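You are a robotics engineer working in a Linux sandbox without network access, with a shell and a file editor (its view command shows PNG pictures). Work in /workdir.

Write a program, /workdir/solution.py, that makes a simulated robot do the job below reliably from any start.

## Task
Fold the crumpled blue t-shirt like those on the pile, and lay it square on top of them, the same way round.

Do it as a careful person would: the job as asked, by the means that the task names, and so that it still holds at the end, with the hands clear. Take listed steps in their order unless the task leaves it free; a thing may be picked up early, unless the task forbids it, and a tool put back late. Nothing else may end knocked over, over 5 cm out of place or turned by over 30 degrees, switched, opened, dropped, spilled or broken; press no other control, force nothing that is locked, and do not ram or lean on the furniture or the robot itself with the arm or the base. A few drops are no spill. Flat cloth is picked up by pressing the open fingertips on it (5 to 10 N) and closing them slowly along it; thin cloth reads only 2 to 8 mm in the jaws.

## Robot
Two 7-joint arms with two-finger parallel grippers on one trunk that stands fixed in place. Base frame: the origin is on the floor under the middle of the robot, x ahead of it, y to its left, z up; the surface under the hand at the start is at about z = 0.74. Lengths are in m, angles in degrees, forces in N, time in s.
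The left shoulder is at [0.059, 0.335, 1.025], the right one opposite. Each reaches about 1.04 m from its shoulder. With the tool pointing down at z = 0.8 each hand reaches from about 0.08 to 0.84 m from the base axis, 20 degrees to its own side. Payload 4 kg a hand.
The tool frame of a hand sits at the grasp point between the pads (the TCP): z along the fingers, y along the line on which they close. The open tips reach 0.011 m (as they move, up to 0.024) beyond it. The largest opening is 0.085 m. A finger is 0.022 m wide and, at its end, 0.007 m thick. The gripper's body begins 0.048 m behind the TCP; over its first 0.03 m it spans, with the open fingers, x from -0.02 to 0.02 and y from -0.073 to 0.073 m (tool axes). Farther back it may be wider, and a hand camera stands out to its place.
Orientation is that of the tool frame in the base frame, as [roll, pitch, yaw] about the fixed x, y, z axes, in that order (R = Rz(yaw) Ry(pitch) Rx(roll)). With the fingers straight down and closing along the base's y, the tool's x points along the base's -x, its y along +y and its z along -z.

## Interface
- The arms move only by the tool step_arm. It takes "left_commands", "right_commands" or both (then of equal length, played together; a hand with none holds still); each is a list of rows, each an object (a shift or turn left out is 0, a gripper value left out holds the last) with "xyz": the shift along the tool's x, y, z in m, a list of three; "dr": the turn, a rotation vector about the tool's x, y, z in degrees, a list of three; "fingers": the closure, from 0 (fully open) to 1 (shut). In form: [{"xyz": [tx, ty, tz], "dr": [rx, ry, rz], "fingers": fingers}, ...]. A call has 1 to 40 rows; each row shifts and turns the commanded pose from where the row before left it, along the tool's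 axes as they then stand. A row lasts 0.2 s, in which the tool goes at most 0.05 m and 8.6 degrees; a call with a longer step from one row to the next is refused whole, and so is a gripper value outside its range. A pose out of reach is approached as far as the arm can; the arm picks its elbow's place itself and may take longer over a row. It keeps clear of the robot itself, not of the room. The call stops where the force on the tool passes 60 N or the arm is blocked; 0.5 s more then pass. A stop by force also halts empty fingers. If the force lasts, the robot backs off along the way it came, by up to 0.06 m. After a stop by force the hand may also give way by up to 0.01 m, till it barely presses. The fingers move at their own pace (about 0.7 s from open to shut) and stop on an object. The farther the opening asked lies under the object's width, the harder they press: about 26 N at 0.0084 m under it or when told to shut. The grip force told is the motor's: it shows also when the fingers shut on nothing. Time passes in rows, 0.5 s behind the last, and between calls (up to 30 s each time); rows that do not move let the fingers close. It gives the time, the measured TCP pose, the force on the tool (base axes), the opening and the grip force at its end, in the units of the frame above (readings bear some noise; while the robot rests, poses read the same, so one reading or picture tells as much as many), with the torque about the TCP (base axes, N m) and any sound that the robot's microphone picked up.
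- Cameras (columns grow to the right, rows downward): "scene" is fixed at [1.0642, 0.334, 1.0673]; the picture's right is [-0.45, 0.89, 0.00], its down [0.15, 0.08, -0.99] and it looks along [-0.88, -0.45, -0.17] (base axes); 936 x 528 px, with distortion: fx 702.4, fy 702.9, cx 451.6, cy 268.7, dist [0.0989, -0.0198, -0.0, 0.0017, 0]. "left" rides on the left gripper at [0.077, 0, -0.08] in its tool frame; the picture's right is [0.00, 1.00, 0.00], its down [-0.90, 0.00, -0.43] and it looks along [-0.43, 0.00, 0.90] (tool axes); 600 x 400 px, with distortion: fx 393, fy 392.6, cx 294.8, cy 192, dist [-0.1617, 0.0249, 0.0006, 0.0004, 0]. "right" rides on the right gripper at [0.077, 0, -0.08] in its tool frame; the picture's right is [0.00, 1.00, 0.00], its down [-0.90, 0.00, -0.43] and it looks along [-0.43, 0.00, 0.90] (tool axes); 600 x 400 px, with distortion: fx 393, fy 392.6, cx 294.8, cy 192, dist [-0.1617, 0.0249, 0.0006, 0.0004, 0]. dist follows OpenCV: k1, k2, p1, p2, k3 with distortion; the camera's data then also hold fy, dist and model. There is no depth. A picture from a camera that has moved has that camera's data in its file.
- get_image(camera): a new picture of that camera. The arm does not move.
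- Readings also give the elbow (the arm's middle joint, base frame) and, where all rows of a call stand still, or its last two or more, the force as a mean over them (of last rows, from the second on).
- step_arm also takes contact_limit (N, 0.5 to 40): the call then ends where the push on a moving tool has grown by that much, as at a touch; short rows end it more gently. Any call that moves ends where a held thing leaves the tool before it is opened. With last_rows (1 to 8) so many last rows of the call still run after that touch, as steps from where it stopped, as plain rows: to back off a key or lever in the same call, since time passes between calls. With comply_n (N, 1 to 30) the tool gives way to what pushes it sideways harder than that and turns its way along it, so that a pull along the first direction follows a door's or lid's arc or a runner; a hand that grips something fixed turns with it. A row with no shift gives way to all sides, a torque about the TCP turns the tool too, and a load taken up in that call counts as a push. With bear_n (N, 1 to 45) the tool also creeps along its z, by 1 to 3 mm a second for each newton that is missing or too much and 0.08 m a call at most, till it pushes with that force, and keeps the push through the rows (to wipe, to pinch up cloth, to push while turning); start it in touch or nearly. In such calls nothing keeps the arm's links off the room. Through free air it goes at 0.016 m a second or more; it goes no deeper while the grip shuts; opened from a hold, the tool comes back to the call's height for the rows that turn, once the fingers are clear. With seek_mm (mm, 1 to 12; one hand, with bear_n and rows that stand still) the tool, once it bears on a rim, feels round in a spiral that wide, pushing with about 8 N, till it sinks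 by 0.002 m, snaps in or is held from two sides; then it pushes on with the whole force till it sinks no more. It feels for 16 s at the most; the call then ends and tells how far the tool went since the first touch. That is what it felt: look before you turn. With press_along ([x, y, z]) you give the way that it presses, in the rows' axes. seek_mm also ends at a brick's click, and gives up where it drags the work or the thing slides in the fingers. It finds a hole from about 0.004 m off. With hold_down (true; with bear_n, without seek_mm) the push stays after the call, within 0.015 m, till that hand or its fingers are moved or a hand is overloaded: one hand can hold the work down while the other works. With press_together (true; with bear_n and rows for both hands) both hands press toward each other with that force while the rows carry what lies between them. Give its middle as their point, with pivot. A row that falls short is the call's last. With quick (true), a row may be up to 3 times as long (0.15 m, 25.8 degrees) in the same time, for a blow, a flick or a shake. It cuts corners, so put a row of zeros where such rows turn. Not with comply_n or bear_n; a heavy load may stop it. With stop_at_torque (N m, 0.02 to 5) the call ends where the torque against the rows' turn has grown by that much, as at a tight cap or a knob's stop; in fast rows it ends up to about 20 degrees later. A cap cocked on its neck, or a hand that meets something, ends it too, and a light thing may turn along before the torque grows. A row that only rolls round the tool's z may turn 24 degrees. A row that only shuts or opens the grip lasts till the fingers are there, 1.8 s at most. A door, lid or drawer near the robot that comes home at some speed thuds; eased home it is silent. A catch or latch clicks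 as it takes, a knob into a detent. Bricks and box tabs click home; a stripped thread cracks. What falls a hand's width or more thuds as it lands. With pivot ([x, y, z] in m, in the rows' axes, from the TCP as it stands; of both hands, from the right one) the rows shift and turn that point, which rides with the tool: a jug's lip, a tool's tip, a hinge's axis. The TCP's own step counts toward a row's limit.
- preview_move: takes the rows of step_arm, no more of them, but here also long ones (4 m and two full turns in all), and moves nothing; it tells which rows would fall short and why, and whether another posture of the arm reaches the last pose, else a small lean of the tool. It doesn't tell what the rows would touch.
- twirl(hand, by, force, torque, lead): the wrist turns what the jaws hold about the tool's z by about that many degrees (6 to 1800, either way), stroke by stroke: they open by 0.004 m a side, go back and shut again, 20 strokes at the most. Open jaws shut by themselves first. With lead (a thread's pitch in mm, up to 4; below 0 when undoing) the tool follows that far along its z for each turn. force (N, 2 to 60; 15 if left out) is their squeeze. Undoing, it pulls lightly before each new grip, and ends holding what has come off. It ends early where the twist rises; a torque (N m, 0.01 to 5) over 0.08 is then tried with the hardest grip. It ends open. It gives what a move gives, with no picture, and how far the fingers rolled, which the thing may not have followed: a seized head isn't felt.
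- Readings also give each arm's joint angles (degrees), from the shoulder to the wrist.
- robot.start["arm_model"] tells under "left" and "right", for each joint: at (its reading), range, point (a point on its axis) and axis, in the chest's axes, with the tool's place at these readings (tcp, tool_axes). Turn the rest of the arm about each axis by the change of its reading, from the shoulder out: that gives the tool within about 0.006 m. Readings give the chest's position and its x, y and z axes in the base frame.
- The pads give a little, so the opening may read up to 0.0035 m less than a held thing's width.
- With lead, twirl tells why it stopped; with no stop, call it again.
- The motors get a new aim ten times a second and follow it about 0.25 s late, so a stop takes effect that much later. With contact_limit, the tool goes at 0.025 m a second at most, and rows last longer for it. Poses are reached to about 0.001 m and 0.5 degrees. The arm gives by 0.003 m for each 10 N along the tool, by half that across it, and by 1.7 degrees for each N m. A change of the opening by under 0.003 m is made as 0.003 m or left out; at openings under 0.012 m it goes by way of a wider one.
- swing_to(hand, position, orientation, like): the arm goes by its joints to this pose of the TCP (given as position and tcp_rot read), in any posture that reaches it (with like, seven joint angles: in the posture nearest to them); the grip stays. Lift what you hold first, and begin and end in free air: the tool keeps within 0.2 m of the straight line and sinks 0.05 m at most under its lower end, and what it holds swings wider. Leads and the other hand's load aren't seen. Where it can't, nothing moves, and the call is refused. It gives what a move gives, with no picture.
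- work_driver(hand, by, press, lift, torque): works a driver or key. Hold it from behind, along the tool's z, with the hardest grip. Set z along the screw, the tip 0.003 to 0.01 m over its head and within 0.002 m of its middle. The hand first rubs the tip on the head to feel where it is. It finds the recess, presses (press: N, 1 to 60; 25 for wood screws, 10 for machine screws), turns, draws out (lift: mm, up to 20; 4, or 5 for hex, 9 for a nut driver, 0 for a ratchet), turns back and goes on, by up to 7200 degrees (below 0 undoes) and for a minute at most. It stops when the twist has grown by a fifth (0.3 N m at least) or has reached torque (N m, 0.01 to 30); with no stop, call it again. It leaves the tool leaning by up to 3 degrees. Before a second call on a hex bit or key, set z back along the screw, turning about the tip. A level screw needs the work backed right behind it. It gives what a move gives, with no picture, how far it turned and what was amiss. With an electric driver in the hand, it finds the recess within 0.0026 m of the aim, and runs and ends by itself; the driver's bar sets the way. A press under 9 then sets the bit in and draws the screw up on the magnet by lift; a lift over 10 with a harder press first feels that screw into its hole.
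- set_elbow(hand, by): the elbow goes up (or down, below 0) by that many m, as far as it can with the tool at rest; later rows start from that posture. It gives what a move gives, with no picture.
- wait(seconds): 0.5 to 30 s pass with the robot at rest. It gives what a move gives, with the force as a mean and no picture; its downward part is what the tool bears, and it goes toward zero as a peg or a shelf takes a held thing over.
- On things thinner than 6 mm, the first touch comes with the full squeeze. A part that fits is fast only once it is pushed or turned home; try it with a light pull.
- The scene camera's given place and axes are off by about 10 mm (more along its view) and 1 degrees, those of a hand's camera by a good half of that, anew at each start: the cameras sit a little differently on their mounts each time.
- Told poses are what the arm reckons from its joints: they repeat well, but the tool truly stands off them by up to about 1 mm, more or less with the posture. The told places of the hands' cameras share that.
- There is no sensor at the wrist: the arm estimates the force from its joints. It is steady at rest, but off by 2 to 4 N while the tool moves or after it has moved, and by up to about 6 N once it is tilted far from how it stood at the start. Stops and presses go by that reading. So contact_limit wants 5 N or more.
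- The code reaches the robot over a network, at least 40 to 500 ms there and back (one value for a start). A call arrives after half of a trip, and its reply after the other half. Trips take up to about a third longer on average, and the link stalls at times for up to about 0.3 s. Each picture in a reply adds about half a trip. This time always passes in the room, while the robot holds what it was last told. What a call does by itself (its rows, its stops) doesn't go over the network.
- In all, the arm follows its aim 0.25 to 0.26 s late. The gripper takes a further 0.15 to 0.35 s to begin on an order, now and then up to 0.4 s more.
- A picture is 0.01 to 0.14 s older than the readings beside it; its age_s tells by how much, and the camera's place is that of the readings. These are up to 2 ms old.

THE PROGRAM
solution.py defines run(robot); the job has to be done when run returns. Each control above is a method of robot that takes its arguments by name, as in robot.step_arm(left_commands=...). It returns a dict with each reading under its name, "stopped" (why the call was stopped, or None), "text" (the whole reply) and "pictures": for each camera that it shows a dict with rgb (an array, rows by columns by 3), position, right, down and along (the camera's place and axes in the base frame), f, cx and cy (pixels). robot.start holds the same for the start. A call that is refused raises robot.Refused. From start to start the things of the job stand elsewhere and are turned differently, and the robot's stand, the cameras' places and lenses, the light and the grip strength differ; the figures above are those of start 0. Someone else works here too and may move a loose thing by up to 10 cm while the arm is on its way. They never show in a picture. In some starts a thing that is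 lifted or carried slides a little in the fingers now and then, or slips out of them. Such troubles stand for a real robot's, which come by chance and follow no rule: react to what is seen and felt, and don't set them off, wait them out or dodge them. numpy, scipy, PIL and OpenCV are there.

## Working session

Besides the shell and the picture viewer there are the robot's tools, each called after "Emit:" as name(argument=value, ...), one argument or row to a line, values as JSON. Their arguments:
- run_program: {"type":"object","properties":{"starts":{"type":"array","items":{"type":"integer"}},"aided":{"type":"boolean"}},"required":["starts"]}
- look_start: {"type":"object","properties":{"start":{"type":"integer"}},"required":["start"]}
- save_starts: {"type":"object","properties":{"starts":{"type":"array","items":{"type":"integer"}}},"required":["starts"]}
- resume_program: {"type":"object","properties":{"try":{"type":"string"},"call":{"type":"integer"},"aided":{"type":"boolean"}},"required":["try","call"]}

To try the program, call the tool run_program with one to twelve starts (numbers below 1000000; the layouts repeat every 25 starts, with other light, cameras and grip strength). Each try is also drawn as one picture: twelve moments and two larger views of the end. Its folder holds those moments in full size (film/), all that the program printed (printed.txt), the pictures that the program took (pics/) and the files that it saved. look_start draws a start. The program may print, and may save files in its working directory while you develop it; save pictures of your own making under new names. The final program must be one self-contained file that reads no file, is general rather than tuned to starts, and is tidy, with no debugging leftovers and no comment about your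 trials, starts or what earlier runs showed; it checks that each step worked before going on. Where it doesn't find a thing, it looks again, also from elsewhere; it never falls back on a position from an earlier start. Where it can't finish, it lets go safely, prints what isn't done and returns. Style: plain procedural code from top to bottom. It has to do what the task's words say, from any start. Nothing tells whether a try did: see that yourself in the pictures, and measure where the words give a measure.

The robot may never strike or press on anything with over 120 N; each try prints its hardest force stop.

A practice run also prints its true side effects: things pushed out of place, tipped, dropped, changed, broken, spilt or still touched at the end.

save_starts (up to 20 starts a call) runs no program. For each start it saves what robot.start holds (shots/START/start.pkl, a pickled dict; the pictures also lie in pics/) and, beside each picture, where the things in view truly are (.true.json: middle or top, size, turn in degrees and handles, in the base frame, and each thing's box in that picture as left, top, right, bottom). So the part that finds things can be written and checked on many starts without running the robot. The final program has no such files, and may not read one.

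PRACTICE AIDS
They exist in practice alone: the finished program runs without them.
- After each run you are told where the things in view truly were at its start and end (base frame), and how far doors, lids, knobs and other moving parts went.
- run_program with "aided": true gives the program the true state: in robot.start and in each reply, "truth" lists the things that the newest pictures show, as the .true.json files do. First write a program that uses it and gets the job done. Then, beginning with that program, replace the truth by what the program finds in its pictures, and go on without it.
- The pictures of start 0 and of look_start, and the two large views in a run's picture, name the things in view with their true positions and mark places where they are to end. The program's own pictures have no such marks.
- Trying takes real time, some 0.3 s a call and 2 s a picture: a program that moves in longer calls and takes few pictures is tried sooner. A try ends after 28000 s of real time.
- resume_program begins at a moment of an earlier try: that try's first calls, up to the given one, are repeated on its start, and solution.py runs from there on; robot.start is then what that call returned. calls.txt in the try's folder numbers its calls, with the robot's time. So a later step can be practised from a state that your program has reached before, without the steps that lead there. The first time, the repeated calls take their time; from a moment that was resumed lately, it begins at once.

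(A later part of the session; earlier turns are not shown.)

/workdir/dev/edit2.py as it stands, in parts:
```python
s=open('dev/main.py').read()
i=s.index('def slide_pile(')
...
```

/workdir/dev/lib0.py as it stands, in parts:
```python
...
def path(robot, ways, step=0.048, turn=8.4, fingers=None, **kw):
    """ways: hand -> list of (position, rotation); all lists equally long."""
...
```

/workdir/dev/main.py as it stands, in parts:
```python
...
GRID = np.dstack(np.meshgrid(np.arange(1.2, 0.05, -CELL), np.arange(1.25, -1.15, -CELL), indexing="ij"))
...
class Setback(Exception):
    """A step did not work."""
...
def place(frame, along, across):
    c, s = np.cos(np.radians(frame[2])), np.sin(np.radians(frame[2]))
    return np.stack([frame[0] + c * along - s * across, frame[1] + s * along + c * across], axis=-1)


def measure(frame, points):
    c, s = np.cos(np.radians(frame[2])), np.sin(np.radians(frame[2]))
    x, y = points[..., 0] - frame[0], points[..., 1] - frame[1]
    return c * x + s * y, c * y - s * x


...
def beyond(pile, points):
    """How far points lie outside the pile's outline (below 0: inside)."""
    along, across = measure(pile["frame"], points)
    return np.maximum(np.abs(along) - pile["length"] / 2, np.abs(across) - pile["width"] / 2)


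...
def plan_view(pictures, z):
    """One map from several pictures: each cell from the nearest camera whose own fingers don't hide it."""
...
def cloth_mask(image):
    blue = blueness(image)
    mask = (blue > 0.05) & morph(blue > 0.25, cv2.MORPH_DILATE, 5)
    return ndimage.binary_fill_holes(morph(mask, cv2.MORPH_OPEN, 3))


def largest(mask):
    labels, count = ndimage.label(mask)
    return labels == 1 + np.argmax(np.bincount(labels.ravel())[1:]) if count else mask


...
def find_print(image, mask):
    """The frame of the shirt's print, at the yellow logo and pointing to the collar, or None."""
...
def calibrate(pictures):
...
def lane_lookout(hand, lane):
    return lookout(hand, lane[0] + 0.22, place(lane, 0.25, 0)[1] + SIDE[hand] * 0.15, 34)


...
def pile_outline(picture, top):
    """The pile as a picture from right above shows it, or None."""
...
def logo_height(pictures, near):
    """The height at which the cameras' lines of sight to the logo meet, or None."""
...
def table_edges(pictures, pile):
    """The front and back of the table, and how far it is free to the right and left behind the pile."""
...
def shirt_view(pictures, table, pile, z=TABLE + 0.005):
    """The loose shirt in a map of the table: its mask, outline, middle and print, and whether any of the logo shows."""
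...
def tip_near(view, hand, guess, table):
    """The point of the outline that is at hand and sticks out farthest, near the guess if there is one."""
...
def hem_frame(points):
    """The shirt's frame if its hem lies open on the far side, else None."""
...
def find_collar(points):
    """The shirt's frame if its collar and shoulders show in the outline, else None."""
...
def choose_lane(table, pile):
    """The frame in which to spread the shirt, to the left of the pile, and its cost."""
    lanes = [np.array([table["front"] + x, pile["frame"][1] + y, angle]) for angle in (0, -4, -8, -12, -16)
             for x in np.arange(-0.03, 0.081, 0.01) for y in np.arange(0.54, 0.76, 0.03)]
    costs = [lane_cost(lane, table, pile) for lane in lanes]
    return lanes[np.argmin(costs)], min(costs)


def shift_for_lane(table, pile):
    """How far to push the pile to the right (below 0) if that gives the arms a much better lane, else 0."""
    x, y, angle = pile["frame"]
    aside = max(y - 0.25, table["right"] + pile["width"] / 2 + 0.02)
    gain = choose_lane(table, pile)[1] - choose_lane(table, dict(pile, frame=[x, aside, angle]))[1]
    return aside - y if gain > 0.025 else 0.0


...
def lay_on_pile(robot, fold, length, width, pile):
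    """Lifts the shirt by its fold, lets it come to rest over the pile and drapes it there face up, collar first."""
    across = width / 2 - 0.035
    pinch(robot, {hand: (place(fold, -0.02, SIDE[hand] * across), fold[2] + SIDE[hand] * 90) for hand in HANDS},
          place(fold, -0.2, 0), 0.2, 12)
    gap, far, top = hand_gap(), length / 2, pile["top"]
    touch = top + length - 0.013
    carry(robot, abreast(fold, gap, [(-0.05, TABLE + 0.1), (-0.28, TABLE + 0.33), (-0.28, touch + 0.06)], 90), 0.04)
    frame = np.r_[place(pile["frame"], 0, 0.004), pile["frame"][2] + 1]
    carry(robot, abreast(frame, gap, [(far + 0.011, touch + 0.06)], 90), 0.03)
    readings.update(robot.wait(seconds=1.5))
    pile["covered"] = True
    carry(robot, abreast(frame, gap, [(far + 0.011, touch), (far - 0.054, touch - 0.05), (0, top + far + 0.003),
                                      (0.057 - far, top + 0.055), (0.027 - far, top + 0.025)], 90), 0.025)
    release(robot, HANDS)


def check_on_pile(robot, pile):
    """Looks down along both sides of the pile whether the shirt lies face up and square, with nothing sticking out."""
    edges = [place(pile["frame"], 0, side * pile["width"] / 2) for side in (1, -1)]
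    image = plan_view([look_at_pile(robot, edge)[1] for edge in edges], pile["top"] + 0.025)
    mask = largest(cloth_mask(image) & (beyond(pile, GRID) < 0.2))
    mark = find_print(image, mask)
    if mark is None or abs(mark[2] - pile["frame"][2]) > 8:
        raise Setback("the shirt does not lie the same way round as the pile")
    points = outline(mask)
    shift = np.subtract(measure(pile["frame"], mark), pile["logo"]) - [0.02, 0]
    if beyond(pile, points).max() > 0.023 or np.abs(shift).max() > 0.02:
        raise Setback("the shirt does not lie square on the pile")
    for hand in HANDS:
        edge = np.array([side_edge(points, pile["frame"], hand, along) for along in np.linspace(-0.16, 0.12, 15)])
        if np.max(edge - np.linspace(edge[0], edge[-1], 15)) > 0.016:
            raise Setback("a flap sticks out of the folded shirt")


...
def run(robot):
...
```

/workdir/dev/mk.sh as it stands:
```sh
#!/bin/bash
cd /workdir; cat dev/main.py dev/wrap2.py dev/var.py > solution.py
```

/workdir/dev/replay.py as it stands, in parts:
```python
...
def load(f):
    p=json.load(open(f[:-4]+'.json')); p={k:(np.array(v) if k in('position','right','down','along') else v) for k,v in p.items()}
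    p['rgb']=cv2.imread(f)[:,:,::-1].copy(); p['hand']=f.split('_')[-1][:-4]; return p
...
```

```bash
cd /workdir; cat dev/replay.py; echo ------; cat dev/t_pleat.py; ls; ls dev | head -100
```

```text
"""Re-measures every laying of a clean run from its saved pictures."""
import sys,glob,json,re,cv2,numpy as np
sys.path.insert(0,'dev'); import main as M
def load(f):
    p=json.load(open(f[:-4]+'.json')); p={k:(np.array(v) if k in('position','right','down','along') else v) for k,v in p.items()}
    p['rgb']=cv2.imread(f)[:,:,::-1].copy(); p['hand']=f.split('_')[-1][:-4]; return p
ims=[]; only_last='last' in sys.argv
for d in sorted(glob.glob('runs/%s_*'%sys.argv[1])):
    fs=[f for f in sorted(glob.glob(d+'/pics/*.png')) if 'scene' not in f]
    calls=[l.split() for l in open(d+'/calls.txt')]; gi=[int(c[0]) for c in calls if c[-1]=='get_image']
    assert len(gi)==len(fs)-2,(len(gi),len(fs))
    P=[load(f) for f in fs]; at=dict(zip(gi,P[2:]))
    M.mounts.update({h:np.zeros(6) for h in M.HANDS})
    for n in (4,6,8,10):
        im=M.plan_view(P[n-2:n],M.TABLE+0.05); mark=M.find_print(im,M.cloth_mask(im))
        if mark is not None: break
    M.calibrate(P[:n+4]); top=M.logo_height(P[2:n+4],mark[:2]); pile=M.pile_outline(P[n+3],top); first=pile['frame'].copy()
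    waits=[int(c[0]) for c in calls if c[-1]=='wait']
    for w in waits:
        if only_last and w!=waits[-1]: continue
        before=[g for g in gi if g<w]; after=[g for g in gi if g>w]
        pile['frame']=M.pile_outline(at[before[-3]],top)['frame']; fr=pile['frame']
        tab={'front':first[0]-0.235,'back':first[0]+0.53}
        v=M.shirt_view([at[before[-2]],at[before[-1]]],tab,pile,M.TABLE+0.015); r=cv2.minAreaRect(v['outline'].astype('f'))[1]
        im=M.plan_view([at[after[1]],at[after[3]]],top+0.025)
        mask=M.largest(M.cloth_mask(im)&(M.beyond(pile,M.GRID)<0.2)); mk=M.find_print(im,mask); pts=M.outline(mask); a,s=M.measure(fr,pts)
        lg=np.subtract(M.measure(fr,mk),pile['logo'])
        bul=[np.max(e-np.linspace(e[0],e[-1],15)) for e in [np.array([M.side_edge(pts,fr,h,t) for t in np.linspace(-0.16,0.12,15)]) for h in M.HANDS]]
        tag='%s #%d'%(d[-4:],w)+(' END' if w==waits[-1] else '')
        print('%-14s table %.3f x %.3f | logo %6.3f %6.3f turn %4.1f beyond %.3f | near %.3f far %.3f left %.3f right %.3f bulge %.3f %.3f'%(tag,max(r),min(r),*lg,mk[2]-fr[2],M.beyond(pile,pts).max(),a.min(),a.max(),s.max(),s.min(),*bul),flush=True)
        np.savez_compressed("dev/chk/%s_%s_%d.npz"%(sys.argv[1],d[-4:],w),im=im.astype(np.uint8),fr=fr)
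        r,c=int((1.2-fr[0])/.002),int((1.25-fr[1])/.002)
        o=cv2.copyMakeBorder(im[:,:,::-1].copy(),300,300,300,300,cv2.BORDER_CONSTANT)[r+300-125:r+300+115,c+300-105:c+300+105]
        o=np.clip(cv2.resize(o,None,fx=1.6,fy=1.6,interpolation=cv2.INTER_CUBIC)*1.35,0,255).astype(np.uint8)
        Q=M.place([0,0,fr[2]],np.array([1,1,-1,-1])*0.186,np.array([1,-1,-1,1])*0.143)
        cv2.polylines(o,[np.int32(np.c_[105-Q[:,1]/.002,125-Q[:,0]/.002]*1.6)],True,(0,255,0),1)
        cv2.putText(o,tag,(3,15),0,0.5,(255,255,255),1); ims.append(o)
while len(ims)%6: ims.append(np.zeros_like(ims[0]))
cv2.imwrite('dev/m.png',np.vstack([np.hstack(ims[i:i+6]) for i in range(0,len(ims),6)]))
------
import sys,glob,cv2,numpy as np
sys.path.insert(0,'dev'); import main as M
out=[]
for f in sorted(glob.glob('dev/chk/*.npz')):
    z=np.load(f); im=z['im'].astype('f'); fr=z['fr']; pile=dict(frame=fr,length=0.355,width=0.275)
    mask=M.largest(M.cloth_mask(im)&(M.beyond(pile,M.GRID)<0.2)); mk=M.find_print(im,mask)
    if mk is None: continue
    a,s=M.measure(fr,M.GRID)
    light=np.log(im[...,2]+10)
    g=np.abs(cv2.GaussianBlur(light,(0,0),sigmaX=4,sigmaY=0.8)-cv2.GaussianBlur(light,(0,0),sigmaX=4,sigmaY=2.5))
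    reg=(a>-0.15)&(a<M.measure(fr,mk)[0]-0.085)&(np.abs(s)<0.1)
    col=np.where(reg,g,0).max(0); col=col[reg.any(0)]
    r,c=int((1.2-fr[0])/.002),int((1.25-fr[1])/.002)
    o=np.clip(cv2.resize(im[r-105:r+110,c-88:c+88,::-1],None,fx=1.2,fy=1.2)*1.35,0,255).astype(np.uint8)
    out.append((np.percentile(col,70),np.percentile(col,50),f[8:-4],o,M.measure(fr,mk)[0]))
out.sort(key=lambda x:-x[0]); print(len(out)); print(' '.join('%.3f'%o[0] for o in out))
ims=[]
for v,m,n,o,l in out[:27]:
    cv2.putText(o,'%s %.3f %.3f'%(n,v,l),(2,12),0,0.38,(255,255,255),1); ims.append(o)
cv2.imwrite('dev/m.png',np.vstack([np.hstack(ims[i:i+9]) for i in range(0,len(ims),9)]))
dev
pics
runs
shots
solution.py
start0
a.png
b.png
base.py
cal.py
cal008.pkl
chk
com.py
crop.py
e1.py
e10.py
e2.py
e3.py
e4.py
e5.py
e6.py
e7.py
e8.py
e9.py
edit1.py
edit2.py
ends.py
final.py
kin.py
lg.sh
lib0.py
lib1.py
m.png
m1.png
m2.png
main.py
main_023.py
main_024.py
main_025.py
main_026.py
main_034.py
mk.sh
mkset.py
mock.py
mock2.py
mont.py
mount75.py
ov.py
ov0.png
ov1.png
replay.py
set008.pkl
sh2.py
sheet.py
stages.py
story.py
t_bias.py
t_cal.py
t_cal2.py
t_cal3.py
t_flip.py
t_hem.py
t_lane.py
t_len.py
t_pleat.py
t_rec.py
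t_reg.py
t_sift.py
t_skew.py
t_slip.py
v1.sh
v2.py
var.py
var_forced.py
var_push.py
vis.py
wrap.py
wrap2.py
```

```bash
cd /workdir; ls runs | tail -14; ls runs/034_*2008; cat runs/034_*2008/printed.txt | head; time python3 dev/replay.py 034 2>&1 | cut -c1-170
```

```text
033_start1096
033_start1099
034_start2000
034_start2001
034_start2002
034_start2003
034_start2004
034_start2005
034_start2006
034_start2007
034_start2008
034_start2009
034_start2010
034_start2011
calls.txt
film
film.png
pics
printed.txt
solution.py
The shirt lies folded on the pile.
2000 #98 END   table 0.365 x 0.282 | logo  0.024  0.002 turn  3.8 beyond 0.015 | near -0.184 far 0.193 left 0.146 right -0.147 bulge 0.003 0.002
2001 #111 END  table 0.348 x 0.278 | logo  0.024  0.014 turn  5.7 beyond 0.016 | near -0.187 far 0.183 left 0.154 right -0.142 bulge 0.011 0.003
2002 #86       table 0.349 x 0.269 | logo  0.005 -0.010 turn -3.7 beyond 0.025 | near -0.188 far 0.172 left 0.145 right -0.163 bulge 0.003 0.016
2002 #202 END  table 0.371 x 0.274 | logo  0.019 -0.005 turn -1.5 beyond 0.022 | near -0.196 far 0.190 left 0.145 right -0.160 bulge 0.003 0.004
2003 #86 END   table 0.362 x 0.279 | logo  0.018 -0.009 turn -0.5 beyond 0.015 | near -0.189 far 0.187 left 0.145 right -0.152 bulge 0.003 0.011
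2004 #89 END   table 0.364 x 0.283 | logo  0.026 -0.001 turn  0.8 beyond 0.014 | near -0.187 far 0.188 left 0.143 right -0.152 bulge 0.002 0.005
2005 #96       table 0.356 x 0.278 | logo  0.011  0.002 turn  1.0 beyond 0.026 | near -0.205 far 0.180 left 0.153 right -0.147 bulge 0.007 0.008
2005 #235      table 0.380 x 0.284 | logo  0.026 -0.005 turn -2.8 beyond 0.023 | near -0.202 far 0.188 left 0.143 right -0.147 bulge 0.002 0.006
2005 #374 END  table 0.365 x 0.273 | logo  0.020 -0.002 turn  1.9 beyond 0.012 | near -0.188 far 0.182 left 0.145 right -0.151 bulge 0.007 0.001
2006 #86       table 0.382 x 0.283 | logo  0.029 -0.004 turn -0.3 beyond 0.024 | near -0.203 far 0.189 left 0.146 right -0.145 bulge 0.002 0.001
2006 #209 END  table 0.367 x 0.279 | logo  0.027  0.004 turn  0.6 beyond 0.021 | near -0.200 far 0.191 left 0.148 right -0.150 bulge 0.001 0.007
2007 #96 END   table 0.374 x 0.286 | logo  0.032 -0.008 turn  3.1 beyond 0.022 | near -0.189 far 0.193 left 0.145 right -0.159 bulge 0.006 0.011
2008 #104 END  table 0.355 x 0.272 | logo  0.003 -0.018 turn -1.3 beyond 0.018 | near -0.195 far 0.169 left 0.144 right -0.142 bulge 0.003 0.004
2009 #86       table 0.377 x 0.295 | logo  0.026 -0.004 turn  0.8 beyond 0.037 | near -0.214 far 0.188 left 0.145 right -0.145 bulge 0.001 0.002
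2009 #203 END  table 0.372 x 0.273 | logo  0.022 -0.006 turn -1.8 beyond 0.023 | near -0.200 far 0.192 left 0.146 right -0.157 bulge 0.002 0.000
2010 #96 END   table 0.361 x 0.292 | logo  0.011  0.001 turn  3.6 beyond 0.011 | near -0.187 far 0.181 left 0.146 right -0.150 bulge 0.003 0.007
2011 #86 END   table 0.366 x 0.278 | logo  0.016  0.000 turn  1.8 beyond 0.022 | near -0.200 far 0.182 left 0.152 right -0.147 bulge 0.007 0.007
real	1m21.667s
user	1m28.614s
sys	0m1.934s
```

```bash
cd /workdir; python3 - <<'EOF'
s=open('dev/main.py').read()
s=s.replace('''frame = np.r_[place(pile["frame"], 0, 0.004), pile["frame"][2] + 1]''','''frame = np.r_[place(pile["frame"], 0.004, 0.004), pile["frame"][2] + 1]''')
s=s.replace('''def check_on_pile(robot, pile):
    """Looks down along both sides of the pile whether the shirt lies face up and square, with nothing sticking out."""''','''def pleat_contrast(image, frame, mark):
    """How strongly crosswise lines show in the plain cloth between the print and the folded edge."""
    fine, coarse = [cv2.GaussianBlur(np.log(image[..., 2] + 10), (0, 0), sigmaX=4, sigmaY=size) for size in (0.8, 2.5)]
    along, across = measure(frame, GRID)
    plain = (along > -0.15) & (along < measure(frame, mark)[0] - 0.085) & (np.abs(across) < 0.1)
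    return np.percentile((np.abs(fine - coarse) * plain).max(0)[plain.any(0)], 70)


def check_on_pile(robot, pile):
    """Looks down along both sides of the pile whether the shirt lies face up, square, smooth and with no flap out."""''')
s=s.replace('''pile["logo"]) - [0.02, 0]''','''pile["logo"]) - [0.025, 0]''')
s=s.replace('''        raise Setback("the shirt does not lie square on the pile")
''','''        raise Setback("the shirt does not lie square on the pile")
    if pleat_contrast(image, pile["frame"], mark) > 0.045:
        raise Setback("the shirt does not lie smooth on the pile")
''')
open('dev/main.py','w').write(s)
EOF
diff dev/main.py dev/main_034.py; cat > dev/t_pl2.py <<'EOF'
import sys,glob,cv2,numpy as np
sys.path.insert(0,'dev'); import main as M
out=[]
for f in sorted(glob.glob('dev/chk/*.npz')):
    z=np.load(f); im=z['im'].astype('f'); fr=z['fr']; pile=dict(frame=fr,length=0.355,width=0.275)
    mask=M.largest(M.cloth_mask(im)&(M.beyond(pile,M.GRID)<0.2)); mk=M.find_print(im,mask)
    if mk is None: continue
    out.append((M.pleat_contrast(im,fr,mk),f[8:-4]))
out.sort(reverse=True); print(len(out)); print(', '.join('%s %.3f'%(n,v) for v,n in out[:20]))
EOF
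python3 dev/t_pl2.py
```

```text
819c819
<     frame = np.r_[place(pile["frame"], 0.004, 0.004), pile["frame"][2] + 1]
---
>     frame = np.r_[place(pile["frame"], 0, 0.004), pile["frame"][2] + 1]
828,835d827
< def pleat_contrast(image, frame, mark):
<     """How strongly crosswise lines show in the plain cloth between the print and the folded edge."""
<     fine, coarse = [cv2.GaussianBlur(np.log(image[..., 2] + 10), (0, 0), sigmaX=4, sigmaY=size) for size in (0.8, 2.5)]
<     along, across = measure(frame, GRID)
<     plain = (along > -0.15) & (along < measure(frame, mark)[0] - 0.085) & (np.abs(across) < 0.1)
<     return np.percentile((np.abs(fine - coarse) * plain).max(0)[plain.any(0)], 70)
< 
< 
837c829
<     """Looks down along both sides of the pile whether the shirt lies face up, square, smooth and with no flap out."""
---
>     """Looks down along both sides of the pile whether the shirt lies face up and square, with nothing sticking out."""
845c837
<     shift = np.subtract(measure(pile["frame"], mark), pile["logo"]) - [0.025, 0]
---
>     shift = np.subtract(measure(pile["frame"], mark), pile["logo"]) - [0.02, 0]
848,849d839
<     if pleat_contrast(image, pile["frame"], mark) > 0.045:
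<         raise Setback("the shirt does not lie smooth on the pile")
71
026_1015_1 0.114, 034_2002_86 0.090, 034_2008_104 0.069, 032_1033_0 0.060, 033_1090_0 0.048, 026_1016_0 0.047, 026_1019_0 0.047, 026_1017_0 0.042, 026_1011_0 0.042, 033_1082_0 0.036, 025_601_1 0.034, 033_1085_0 0.029, 034_2010_96 0.027, 033_1090_1 0.026, 032_1035_0 0.023, 032_1040_0 0.023, 033_1094_0 0.023, 026_1023_0 0.022, 025_612_1 0.022, 026_1007_0 0.022
```

```bash
cd /workdir; bash dev/mk.sh; timeout 500 python3 dev/mock2.py 0 2>&1 | tail -5 | cut -c1-200; cp dev/main.py solution.py; cp dev/main.py dev/main_035.py; md5sum solution.py; python3 -m pyflakes solution.py 2>&1 | head; awk 'length>125' solution.py | wc -l
```

```text
Setback: the shirt does not lie square on the pile.
< shift_for_reach 0.000
Setback: the shirt does not lie square on the pile.
< shift_for_reach 0.000
Setback: the shirt does not lie square on the pile.
5c06fbff6433bf09eafa4ee1e581a3c2  solution.py
python3.13: No module named pyflakes
0
```

Emit:
run_program(
  starts=[2012,2013,2014,2015,2016,2017,2018,2019,2020,2021,2022,2023],
)

```text
start 2012: the program ran to its end; ended at 295 s after 100 calls; force stops 0; side effects: none; picture: runs/035_start2012/film.png
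truly, at the start (base frame, m): works t-shirt middle [0.466, -0.155, 0.77], its own corners (two of the hem, then the upper outer ends) [[0.391, -0.174, 0.742], [0.444, -0.263, 0.741], [0.55, -0.126, 0.741], [0.302, -0.213, 0.741]], the middle of its top edge [0.469, -0.12, 0.742], 16% lying open; folded works t-shirt middle [0.439, -0.54, 0.789], turned -90.0 degrees; folded works t-shirt middle [0.45, -0.532, 0.769], turned -89.0 degrees; folded works t-shirt middle [0.446, -0.542, 0.749], turned -91.0 degrees
truly, at the end (base frame, m): works t-shirt middle [0.41, -0.539, 0.813], its own corners (two of the hem, then the upper outer ends) [[0.517, -0.483, 0.81], [0.535, -0.605, 0.803], [0.472, -0.59, 0.818], [0.507, -0.484, 0.821]], the middle of its top edge [0.607, -0.537, 0.8], 28% lying open
The shirt lies folded on the pile.

start 2013: the program ran to its end; ended at 818 s after 262 calls; force stops 0; side effects: none; picture: runs/035_start2013/film.png
truly, at the start (base frame, m): works t-shirt middle [0.538, -0.056, 0.77], its own corners (two of the hem, then the upper outer ends) [[0.463, -0.07, 0.742], [0.51, -0.162, 0.741], [0.625, -0.032, 0.741], [0.371, -0.103, 0.741]], the middle of its top edge [0.544, -0.022, 0.742], 16% lying open; folded works t-shirt middle [0.539, -0.54, 0.789], turned -90.0 degrees; folded works t-shirt middle [0.55, -0.532, 0.769], turned -89.0 degrees; folded works t-shirt middle [0.546, -0.542, 0.749], turned -91.0 degrees
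truly, at the end (base frame, m): works t-shirt middle [0.502, -0.546, 0.815], its own corners (two of the hem, then the upper outer ends) [[0.606, -0.461, 0.807], [0.597, -0.581, 0.804], [0.608, -0.641, 0.8], [0.576, -0.503, 0.819]], the middle of its top edge [0.699, -0.523, 0.8], 28% lying open
Setback: the shirt does not lie square on the pile.
The shirt lies folded on the pile.

start 2014: the program ran to its end; ended at 395 s after 126 calls; force stops 0; side effects: none; picture: runs/035_start2014/film.png
truly, at the start (base frame, m): works t-shirt middle [0.554, 0.339, 0.77], its own corners (two of the hem, then the upper outer ends) [[0.501, 0.283, 0.742], [0.593, 0.235, 0.741], [0.61, 0.408, 0.741], [0.446, 0.202, 0.741]], the middle of its top edge [0.539, 0.37, 0.742], 16% lying open; folded works t-shirt middle [0.489, -0.09, 0.789], turned -90.0 degrees; folded works t-shirt middle [0.5, -0.082, 0.769], turned -89.0 degrees; folded works t-shirt middle [0.496, -0.092, 0.749], turned -91.0 degrees
truly, at the end (base frame, m): works t-shirt middle [0.462, -0.093, 0.813], its own corners (two of the hem, then the upper outer ends) [[0.561, -0.019, 0.807], [0.564, -0.12, 0.809], [0.558, -0.158, 0.805], [0.574, -0.018, 0.802]], the middle of its top edge [0.666, -0.103, 0.8], 30% lying open
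The shirt lies folded on the pile.

start 2015: the program ran to its end; ended at 2137 s after 623 calls; force stops 0; side effects: none; picture: runs/035_start2015/film.png
truly, at the start (base frame, m): works t-shirt middle [0.572, -0.294, 0.77], its own corners (two of the hem, then the upper outer ends) [[0.508, -0.336, 0.742], [0.585, -0.404, 0.741], [0.644, -0.24, 0.741], [0.435, -0.4, 0.741]], the middle of its top edge [0.564, -0.261, 0.742], 16% lying open; folded works t-shirt middle [0.589, -0.69, 0.789], turned -90.0 degrees; folded works t-shirt middle [0.6, -0.682, 0.769], turned -89.0 degrees; folded works t-shirt middle [0.596, -0.692, 0.749], turned -91.0 degrees
truly, at the end (base frame, m): works t-shirt middle [0.538, -0.103, 0.749], its own corners (two of the hem, then the upper outer ends) [[0.546, 0.244, 0.742], [0.556, 0.158, 0.745], [0.412, -0.387, 0.764], [0.802, -0.112, 0.754]], the middle of its top edge [0.556, -0.341, 0.742], 60% lying open
Setback: a flap sticks out of the folded shirt.
Setback: the shirt does not lie flat.
Setback: the shirt does not lie flat.
Setback: the cloth slipped out of the fingers.
Setback: the shirt does not lie flat.
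The job is not done: the shirt does not lie flat.

start 2016: the program ran to its end; ended at 402 s after 130 calls; force stops 0; side effects: none; picture: runs/035_start2016/film.png
truly, at the start (base frame, m): works t-shirt middle [0.59, 0.13, 0.77], its own corners (two of the hem, then the upper outer ends) [[0.54, 0.072, 0.742], [0.633, 0.029, 0.741], [0.643, 0.203, 0.741], [0.488, -0.01, 0.741]], the middle of its top edge [0.573, 0.161, 0.742], 16% lying open; folded works t-shirt middle [0.589, -0.29, 0.789], turned -90.0 degrees; folded works t-shirt middle [0.6, -0.282, 0.769], turned -89.0 degrees; folded works t-shirt middle [0.596, -0.292, 0.749], turned -91.0 degrees
truly, at the end (base frame, m): works t-shirt middle [0.564, -0.296, 0.813], its own corners (two of the hem, then the upper outer ends) [[0.697, -0.182, 0.809], [0.665, -0.352, 0.805], [0.663, -0.38, 0.813], [0.653, -0.252, 0.805]], the middle of its top edge [0.762, -0.289, 0.801], 29% lying open
The shirt lies folded on the pile.

start 2017: the program ran to its end; ended at 277 s after 97 calls; force stops 0; side effects: none; picture: runs/035_start2017/film.png
truly, at the start (base frame, m): works t-shirt middle [0.52, 0.131, 0.77], its own corners (two of the hem, then the upper outer ends) [[0.443, 0.124, 0.742], [0.48, 0.027, 0.741], [0.608, 0.145, 0.741], [0.349, 0.1, 0.741]], the middle of its top edge [0.529, 0.164, 0.742], 16% lying open; folded works t-shirt middle [0.489, -0.29, 0.789], turned -90.0 degrees; folded works t-shirt middle [0.5, -0.282, 0.769], turned -89.0 degrees; folded works t-shirt middle [0.496, -0.292, 0.749], turned -91.0 degrees
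truly, at the end (base frame, m): works t-shirt middle [0.463, -0.291, 0.813], its own corners (two of the hem, then the upper outer ends) [[0.577, -0.219, 0.803], [0.572, -0.364, 0.803], [0.56, -0.352, 0.806], [0.531, -0.211, 0.826]], the middle of its top edge [0.659, -0.28, 0.8], 29% lying open
The shirt lies folded on the pile.

start 2018: the program ran to its end; ended at 829 s after 277 calls; force stops 0; side effects: none; picture: runs/035_start2018/film.png
truly, at the start (base frame, m): works t-shirt middle [0.502, -0.105, 0.77], its own corners (two of the hem, then the upper outer ends) [[0.433, -0.139, 0.742], [0.502, -0.216, 0.741], [0.579, -0.06, 0.741], [0.353, -0.195, 0.741]], the middle of its top edge [0.499, -0.071, 0.742], 16% lying open; folded works t-shirt middle [0.489, -0.59, 0.789], turned -90.0 degrees; folded works t-shirt middle [0.5, -0.582, 0.769], turned -89.0 degrees; folded works t-shirt middle [0.496, -0.592, 0.749], turned -91.0 degrees
truly, at the end (base frame, m): works t-shirt middle [0.45, -0.586, 0.813], its own corners (two of the hem, then the upper outer ends) [[0.547, -0.543, 0.805], [0.559, -0.673, 0.804], [0.555, -0.664, 0.805], [0.54, -0.515, 0.813]], the middle of its top edge [0.648, -0.575, 0.803], 30% lying open
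Setback: the shirt does not lie smooth on the pile.
The shirt lies folded on the pile.

start 2019: the program ran to its end; ended at 317 s after 114 calls; force stops 0; side effects: none; picture: runs/035_start2019/film.png
truly, at the start (base frame, m): works t-shirt middle [0.612, -0.14, 0.77], its own corners (two of the hem, then the upper outer ends) [[0.548, -0.182, 0.742], [0.625, -0.25, 0.741], [0.683, -0.086, 0.741], [0.475, -0.247, 0.741]], the middle of its top edge [0.604, -0.106, 0.742], 16% lying open; folded works t-shirt middle [0.589, -0.64, 0.789], turned -90.0 degrees; folded works t-shirt middle [0.6, -0.632, 0.769], turned -89.0 degrees
truly, at the end (base frame, m): works t-shirt middle [0.566, -0.634, 0.812], its own corners (two of the hem, then the upper outer ends) [[0.677, -0.58, 0.806], [0.687, -0.738, 0.804], [0.655, -0.694, 0.812], [0.667, -0.577, 0.819]], the middle of its top edge [0.763, -0.641, 0.801], 30% lying open
The shirt lies folded on the pile.

start 2020: the program ran to its end; ended at 350 s after 114 calls; force stops 0; side effects: none; picture: runs/035_start2020/film.png
truly, at the start (base frame, m): works t-shirt middle [0.477, -0.332, 0.77], its own corners (two of the hem, then the upper outer ends) [[0.402, -0.344, 0.742], [0.444, -0.438, 0.741], [0.565, -0.312, 0.741], [0.308, -0.373, 0.741]], the middle of its top edge [0.484, -0.298, 0.742], 16% lying open; folded works t-shirt middle [0.439, -0.74, 0.789], turned -90.0 degrees; folded works t-shirt middle [0.45, -0.732, 0.769], turned -89.0 degrees; folded works t-shirt middle [0.446, -0.742, 0.749], turned -91.0 degrees
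truly, at the end (base frame, m): works t-shirt middle [0.413, -0.734, 0.812], its own corners (two of the hem, then the upper outer ends) [[0.513, -0.655, 0.807], [0.521, -0.817, 0.81], [0.523, -0.79, 0.809], [0.504, -0.681, 0.814]], the middle of its top edge [0.614, -0.724, 0.801], 30% lying open
The shirt lies folded on the pile.

start 2021: the program ran to its end; ended at 287 s after 97 calls; force stops 0; side effects: none; picture: runs/035_start2021/film.png
truly, at the start (base frame, m): works t-shirt middle [0.554, 0.023, 0.77], its own corners (two of the hem, then the upper outer ends) [[0.48, 0.004, 0.742], [0.533, -0.085, 0.741], [0.638, 0.054, 0.741], [0.391, -0.037, 0.741]], the middle of its top edge [0.557, 0.058, 0.742], 16% lying open; folded works t-shirt middle [0.539, -0.44, 0.789], turned -90.0 degrees; folded works t-shirt middle [0.55, -0.432, 0.769], turned -89.0 degrees; folded works t-shirt middle [0.546, -0.442, 0.749], turned -91.0 degrees
truly, at the end (base frame, m): works t-shirt middle [0.52, -0.443, 0.814], its own corners (two of the hem, then the upper outer ends) [[0.618, -0.404, 0.809], [0.574, -0.521, 0.8], [0.617, -0.521, 0.8], [0.635, -0.385, 0.803]], the middle of its top edge [0.725, -0.436, 0.8], 31% lying open
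The shirt lies folded on the pile.

start 2022: the program ran to its end; ended at 316 s after 100 calls; force stops 0; side effects: none; picture: runs/035_start2022/film.png
truly, at the start (base frame, m): works t-shirt middle [0.449, 0.053, 0.77], its own corners (two of the hem, then the upper outer ends) [[0.378, 0.023, 0.742], [0.443, -0.058, 0.741], [0.529, 0.094, 0.741], [0.295, -0.028, 0.741]], the middle of its top edge [0.448, 0.087, 0.742], 16% lying open; folded works t-shirt middle [0.439, -0.44, 0.789], turned -90.0 degrees; folded works t-shirt middle [0.45, -0.432, 0.769], turned -89.0 degrees; folded works t-shirt middle [0.446, -0.442, 0.749], turned -91.0 degrees
truly, at the end (base frame, m): works t-shirt middle [0.411, -0.441, 0.814], its own corners (two of the hem, then the upper outer ends) [[0.508, -0.35, 0.804], [0.522, -0.571, 0.804], [0.518, -0.509, 0.815], [0.475, -0.359, 0.823]], the middle of its top edge [0.604, -0.421, 0.802], 31% lying open
The shirt lies folded on the pile.

start 2023: the program ran to its end; ended at 273 s after 94 calls; force stops 0; side effects: none; picture: runs/035_start2023/film.png
truly, at the start (base frame, m): works t-shirt middle [0.481, 0.138, 0.77], its own corners (two of the hem, then the upper outer ends) [[0.407, 0.12, 0.742], [0.456, 0.03, 0.741], [0.567, 0.164, 0.741], [0.316, 0.085, 0.741]], the middle of its top edge [0.486, 0.172, 0.742], 16% lying open; folded works t-shirt middle [0.439, -0.34, 0.789], turned -90.0 degrees; folded works t-shirt middle [0.45, -0.332, 0.769], turned -89.0 degrees; folded works t-shirt middle [0.446, -0.342, 0.749], turned -91.0 degrees
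truly, at the end (base frame, m): works t-shirt middle [0.409, -0.34, 0.812], its own corners (two of the hem, then the upper outer ends) [[0.499, -0.295, 0.807], [0.519, -0.399, 0.803], [0.51, -0.417, 0.809], [0.523, -0.267, 0.8]], the middle of its top edge [0.615, -0.348, 0.8], 30% lying open
The shirt lies folded on the pile.
```

```bash
cd /workdir; ls runs/035_start2015/pics | wc -l; cat dev/story.py | head -50; grep -n -E "wait|swing" runs/035_start2015/calls.txt | head -40; head -5 runs/035_start2015/calls.txt
```

```text
262
import sys,re,glob
for d in sorted(glob.glob('runs/%s_*'%sys.argv[1])):
    if len(sys.argv)>2 and d.split('start')[1] not in sys.argv[2:]: continue
    out=[]
    for l in open(d+'/log.txt'):
        if l.startswith('> take_two_tips'): out.append('T')
        elif l.startswith('> lay_out'): out.append('hem' if ' 0.640 ' in l else 'lay')
        elif l.startswith('  view') and 'spread_shirt' in l: out.append('[%s:%s]'%(l.split()[1],l.split()[-2][1:]))
        elif l.startswith('< unflatness'): out.append('u'+l.split()[-1][2:])
        elif l.startswith('< find_collar ['): out.append('C')
        elif l.startswith('> fold_in_half'): out.append('HALF')
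        elif l.startswith('> fold_sleeve') and 'left' in l: out.append('SIDES')
        elif l.startswith('> lay_on_pile'): out.append('PILE('+l.split()[2]+')')
        elif l.startswith('> take_off'): out.append('OFF')
        elif l.startswith('< refind_pile False'): out.append('nopile')
        elif l.startswith(('Setback','The ','Traceback')): out.append('\n    !'+l.strip()[:110]+'\n   ')
        elif l.startswith('  verdict'): out.append('\n    '+l.strip())
    print(d.split('start')[1],' '.join(out))
1:1 7.4 s swing_to
2:2 15.3 s swing_to
102:102 295.3 s wait
113:113 320.2 s swing_to
114:114 323.1 s swing_to
161:161 493.0 s swing_to
162:162 495.7 s swing_to
209:209 669.0 s swing_to
210:210 671.4 s swing_to
272:272 901.0 s swing_to
273:273 903.4 s swing_to
291:291 965.0 s swing_to
292:292 967.0 s swing_to
339:339 1128.7 s swing_to
340:340 1131.0 s swing_to
396:396 1323.9 s swing_to
397:397 1326.3 s swing_to
429:429 1447.5 s swing_to
430:430 1449.9 s swing_to
448:448 1509.8 s swing_to
449:449 1511.7 s swing_to
459:459 1540.7 s swing_to
460:460 1544.2 s swing_to
507:507 1718.2 s swing_to
508:508 1720.6 s swing_to
555:555 1897.8 s swing_to
556:556 1900.9 s swing_to
603:603 2077.4 s swing_to
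604:604 2079.8 s swing_to
622:622 2135.0 s swing_to
623:623 2137.0 s swing_to
1 7.4 s swing_to
2 15.3 s swing_to
3 17.5 s step_arm
4 17.6 s get_image
5 17.7 s get_image
```

View /workdir/runs/035_start2015/film.png

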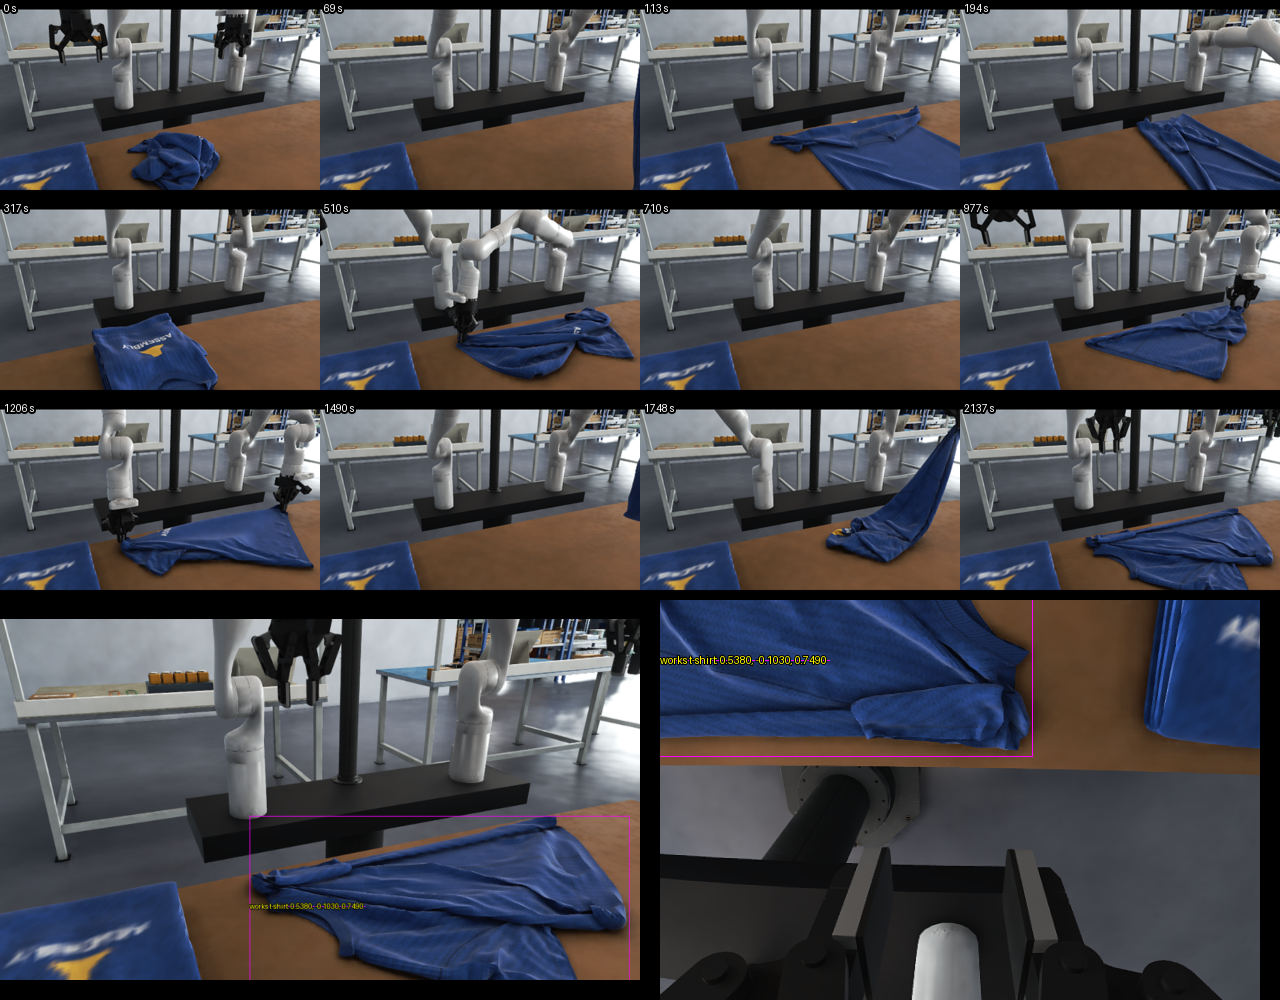

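```bash
cd /workdir; cat > dev/spreadview.py <<'EOF'
"""Plan views of every look at the shirt in a clean run."""
import sys,glob,json,re,cv2,numpy as np,pickle
sys.path.insert(0,'dev'); import main as M
def load(f):
    p=json.load(open(f[:-4]+'.json')); p={k:(np.array(v) if k in('position','right','down','along') else v) for k,v in p.items()}
    p['rgb']=cv2.imread(f)[:,:,::-1].copy(); p['hand']=f.split('_')[-1][:-4]; return p
d=glob.glob('runs/%s_start%s'%(sys.argv[1],sys.argv[2]))[0]
fs=[f for f in sorted(glob.glob(d+'/pics/*.png')) if 'scene' not in f]
calls=[l.split() for l in open(d+'/calls.txt')]; gi=[int(c[0]) for c in calls if c[-1]=='get_image']; T={int(c[0]):float(c[1]) for c in calls}
P=[load(f) for f in fs]; at=dict(zip(gi,P[2:]))
for n in (4,6,8,10):
    im=M.plan_view(P[n-2:n],M.TABLE+0.05); mark=M.find_print(im,M.cloth_mask(im))
    if mark is not None: break
M.calibrate(P[:n+4]); top=M.logo_height(P[2:n+4],mark[:2]); pile=M.pile_outline(P[n+3],top); table=M.table_edges(P[2:n+4],pile)
pile.update(shift=0.0,covered=False); aside=M.shift_for_lane(table,pile); lane=M.choose_lane(table,dict(pile,frame=pile['frame']+[0,aside,0]))[0]
pile['frame'][1]+=aside
print(table,pile,aside,lane)
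want=M.lane_lookout('right',lane)
out=[]; k=n+2
while k<len(gi):
    g=gi[k]
    if k+1<len(gi) and gi[k+1]==g+1:
        pics=[at[g],at[g+1]]; k+=2; kind='look'
        if abs(pics[1]['position'][1]-want[1])>0.03 or abs(pics[0]['position'][1]-M.lane_lookout('left',lane)[1])>0.03: continue
    else:
        pics=[at[g]]; k+=1; kind='one'
    v=M.shirt_view(pics,table,pile)
    if v is None: continue
    im=M.plan_view(pics,M.TABLE+0.005)
    out.append(dict(call=g,t=T[g],kind=kind,view=v,im=im.astype(np.uint8)))
pickle.dump(dict(table=table,pile=pile,lane=lane,out=out),open('dev/sv_%s.pkl'%sys.argv[2],'wb'))
EOF
cat > dev/svshow.py <<'EOF'
import sys,cv2,numpy as np,pickle
sys.path.insert(0,'dev'); import main as M
D=pickle.load(open('dev/sv_%s.pkl'%sys.argv[1],'rb')); table,pile,lane=D['table'],D['pile'],D['lane']
lo,hi=int(sys.argv[2]),int(sys.argv[3]); ims=[]
px=lambda p:(int((1.25-p[1])/.002),int((1.2-p[0])/.002))
for o in D['out']:
    if not lo<=o['call']<=hi or o['kind']!='look': continue
    v=o['view']; im=np.clip(o['im'][:,:,::-1]*1.3,0,255).astype(np.uint8).copy()
    col=M.find_collar(v['outline']); hf=M.hem_frame(v['outline'])
    if col is not None: cv2.arrowedLine(im,px(col),px(M.place(col,0.15,0)),(0,0,255),3)
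    cv2.circle(im,px(M.tip_near(v,'left',None,table)),8,(0,255,0),2)
    c=px([0,lane[1]])[0]; r0=px([table['back']+0.02,0])[1]; r1=px([table['front']-0.06,0])[1]
    im=cv2.resize(im[max(r0,0):r1,c-260:c+240],(300,250),interpolation=cv2.INTER_AREA)
    cv2.putText(im,'%d t%.0f %s%s%s'%(o['call'],o['t'],'C' if col is not None else '','H' if hf is not None else '','L' if v['logo'] else ''),(3,15),0,0.5,(255,255,255),1); ims.append(im)
while len(ims)%6: ims.append(np.zeros_like(ims[0]))
cv2.imwrite('dev/m.png',np.vstack([np.hstack(ims[i:i+6]) for i in range(0,len(ims),6)]))
EOF
time python3 dev/spreadview.py 035 2015 && python3 dev/svshow.py 2015 0 700
```

```text
{'front': np.float64(0.3499999999999992), 'back': np.float64(1.0279999999999998), 'right': np.float64(-1.0960000000000019), 'left': np.float64(0.29199999999999915)} {'frame': array([ 0.58412667, -0.69038627,  0.78654538]), 'length': np.float64(0.3538568253977758), 'width': np.float64(0.2741663656445855), 'top': np.float64(0.7918062264822342), 'logo': (np.float64(-0.0058580108171330586), np.float64(0.00043382178065790137)), 'shift': 0.0, 'covered': False} 0.0 [ 0.32       -0.06038627  0.        ]
real	0m44.162s
user	0m42.468s
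sys	0m4.303s
```

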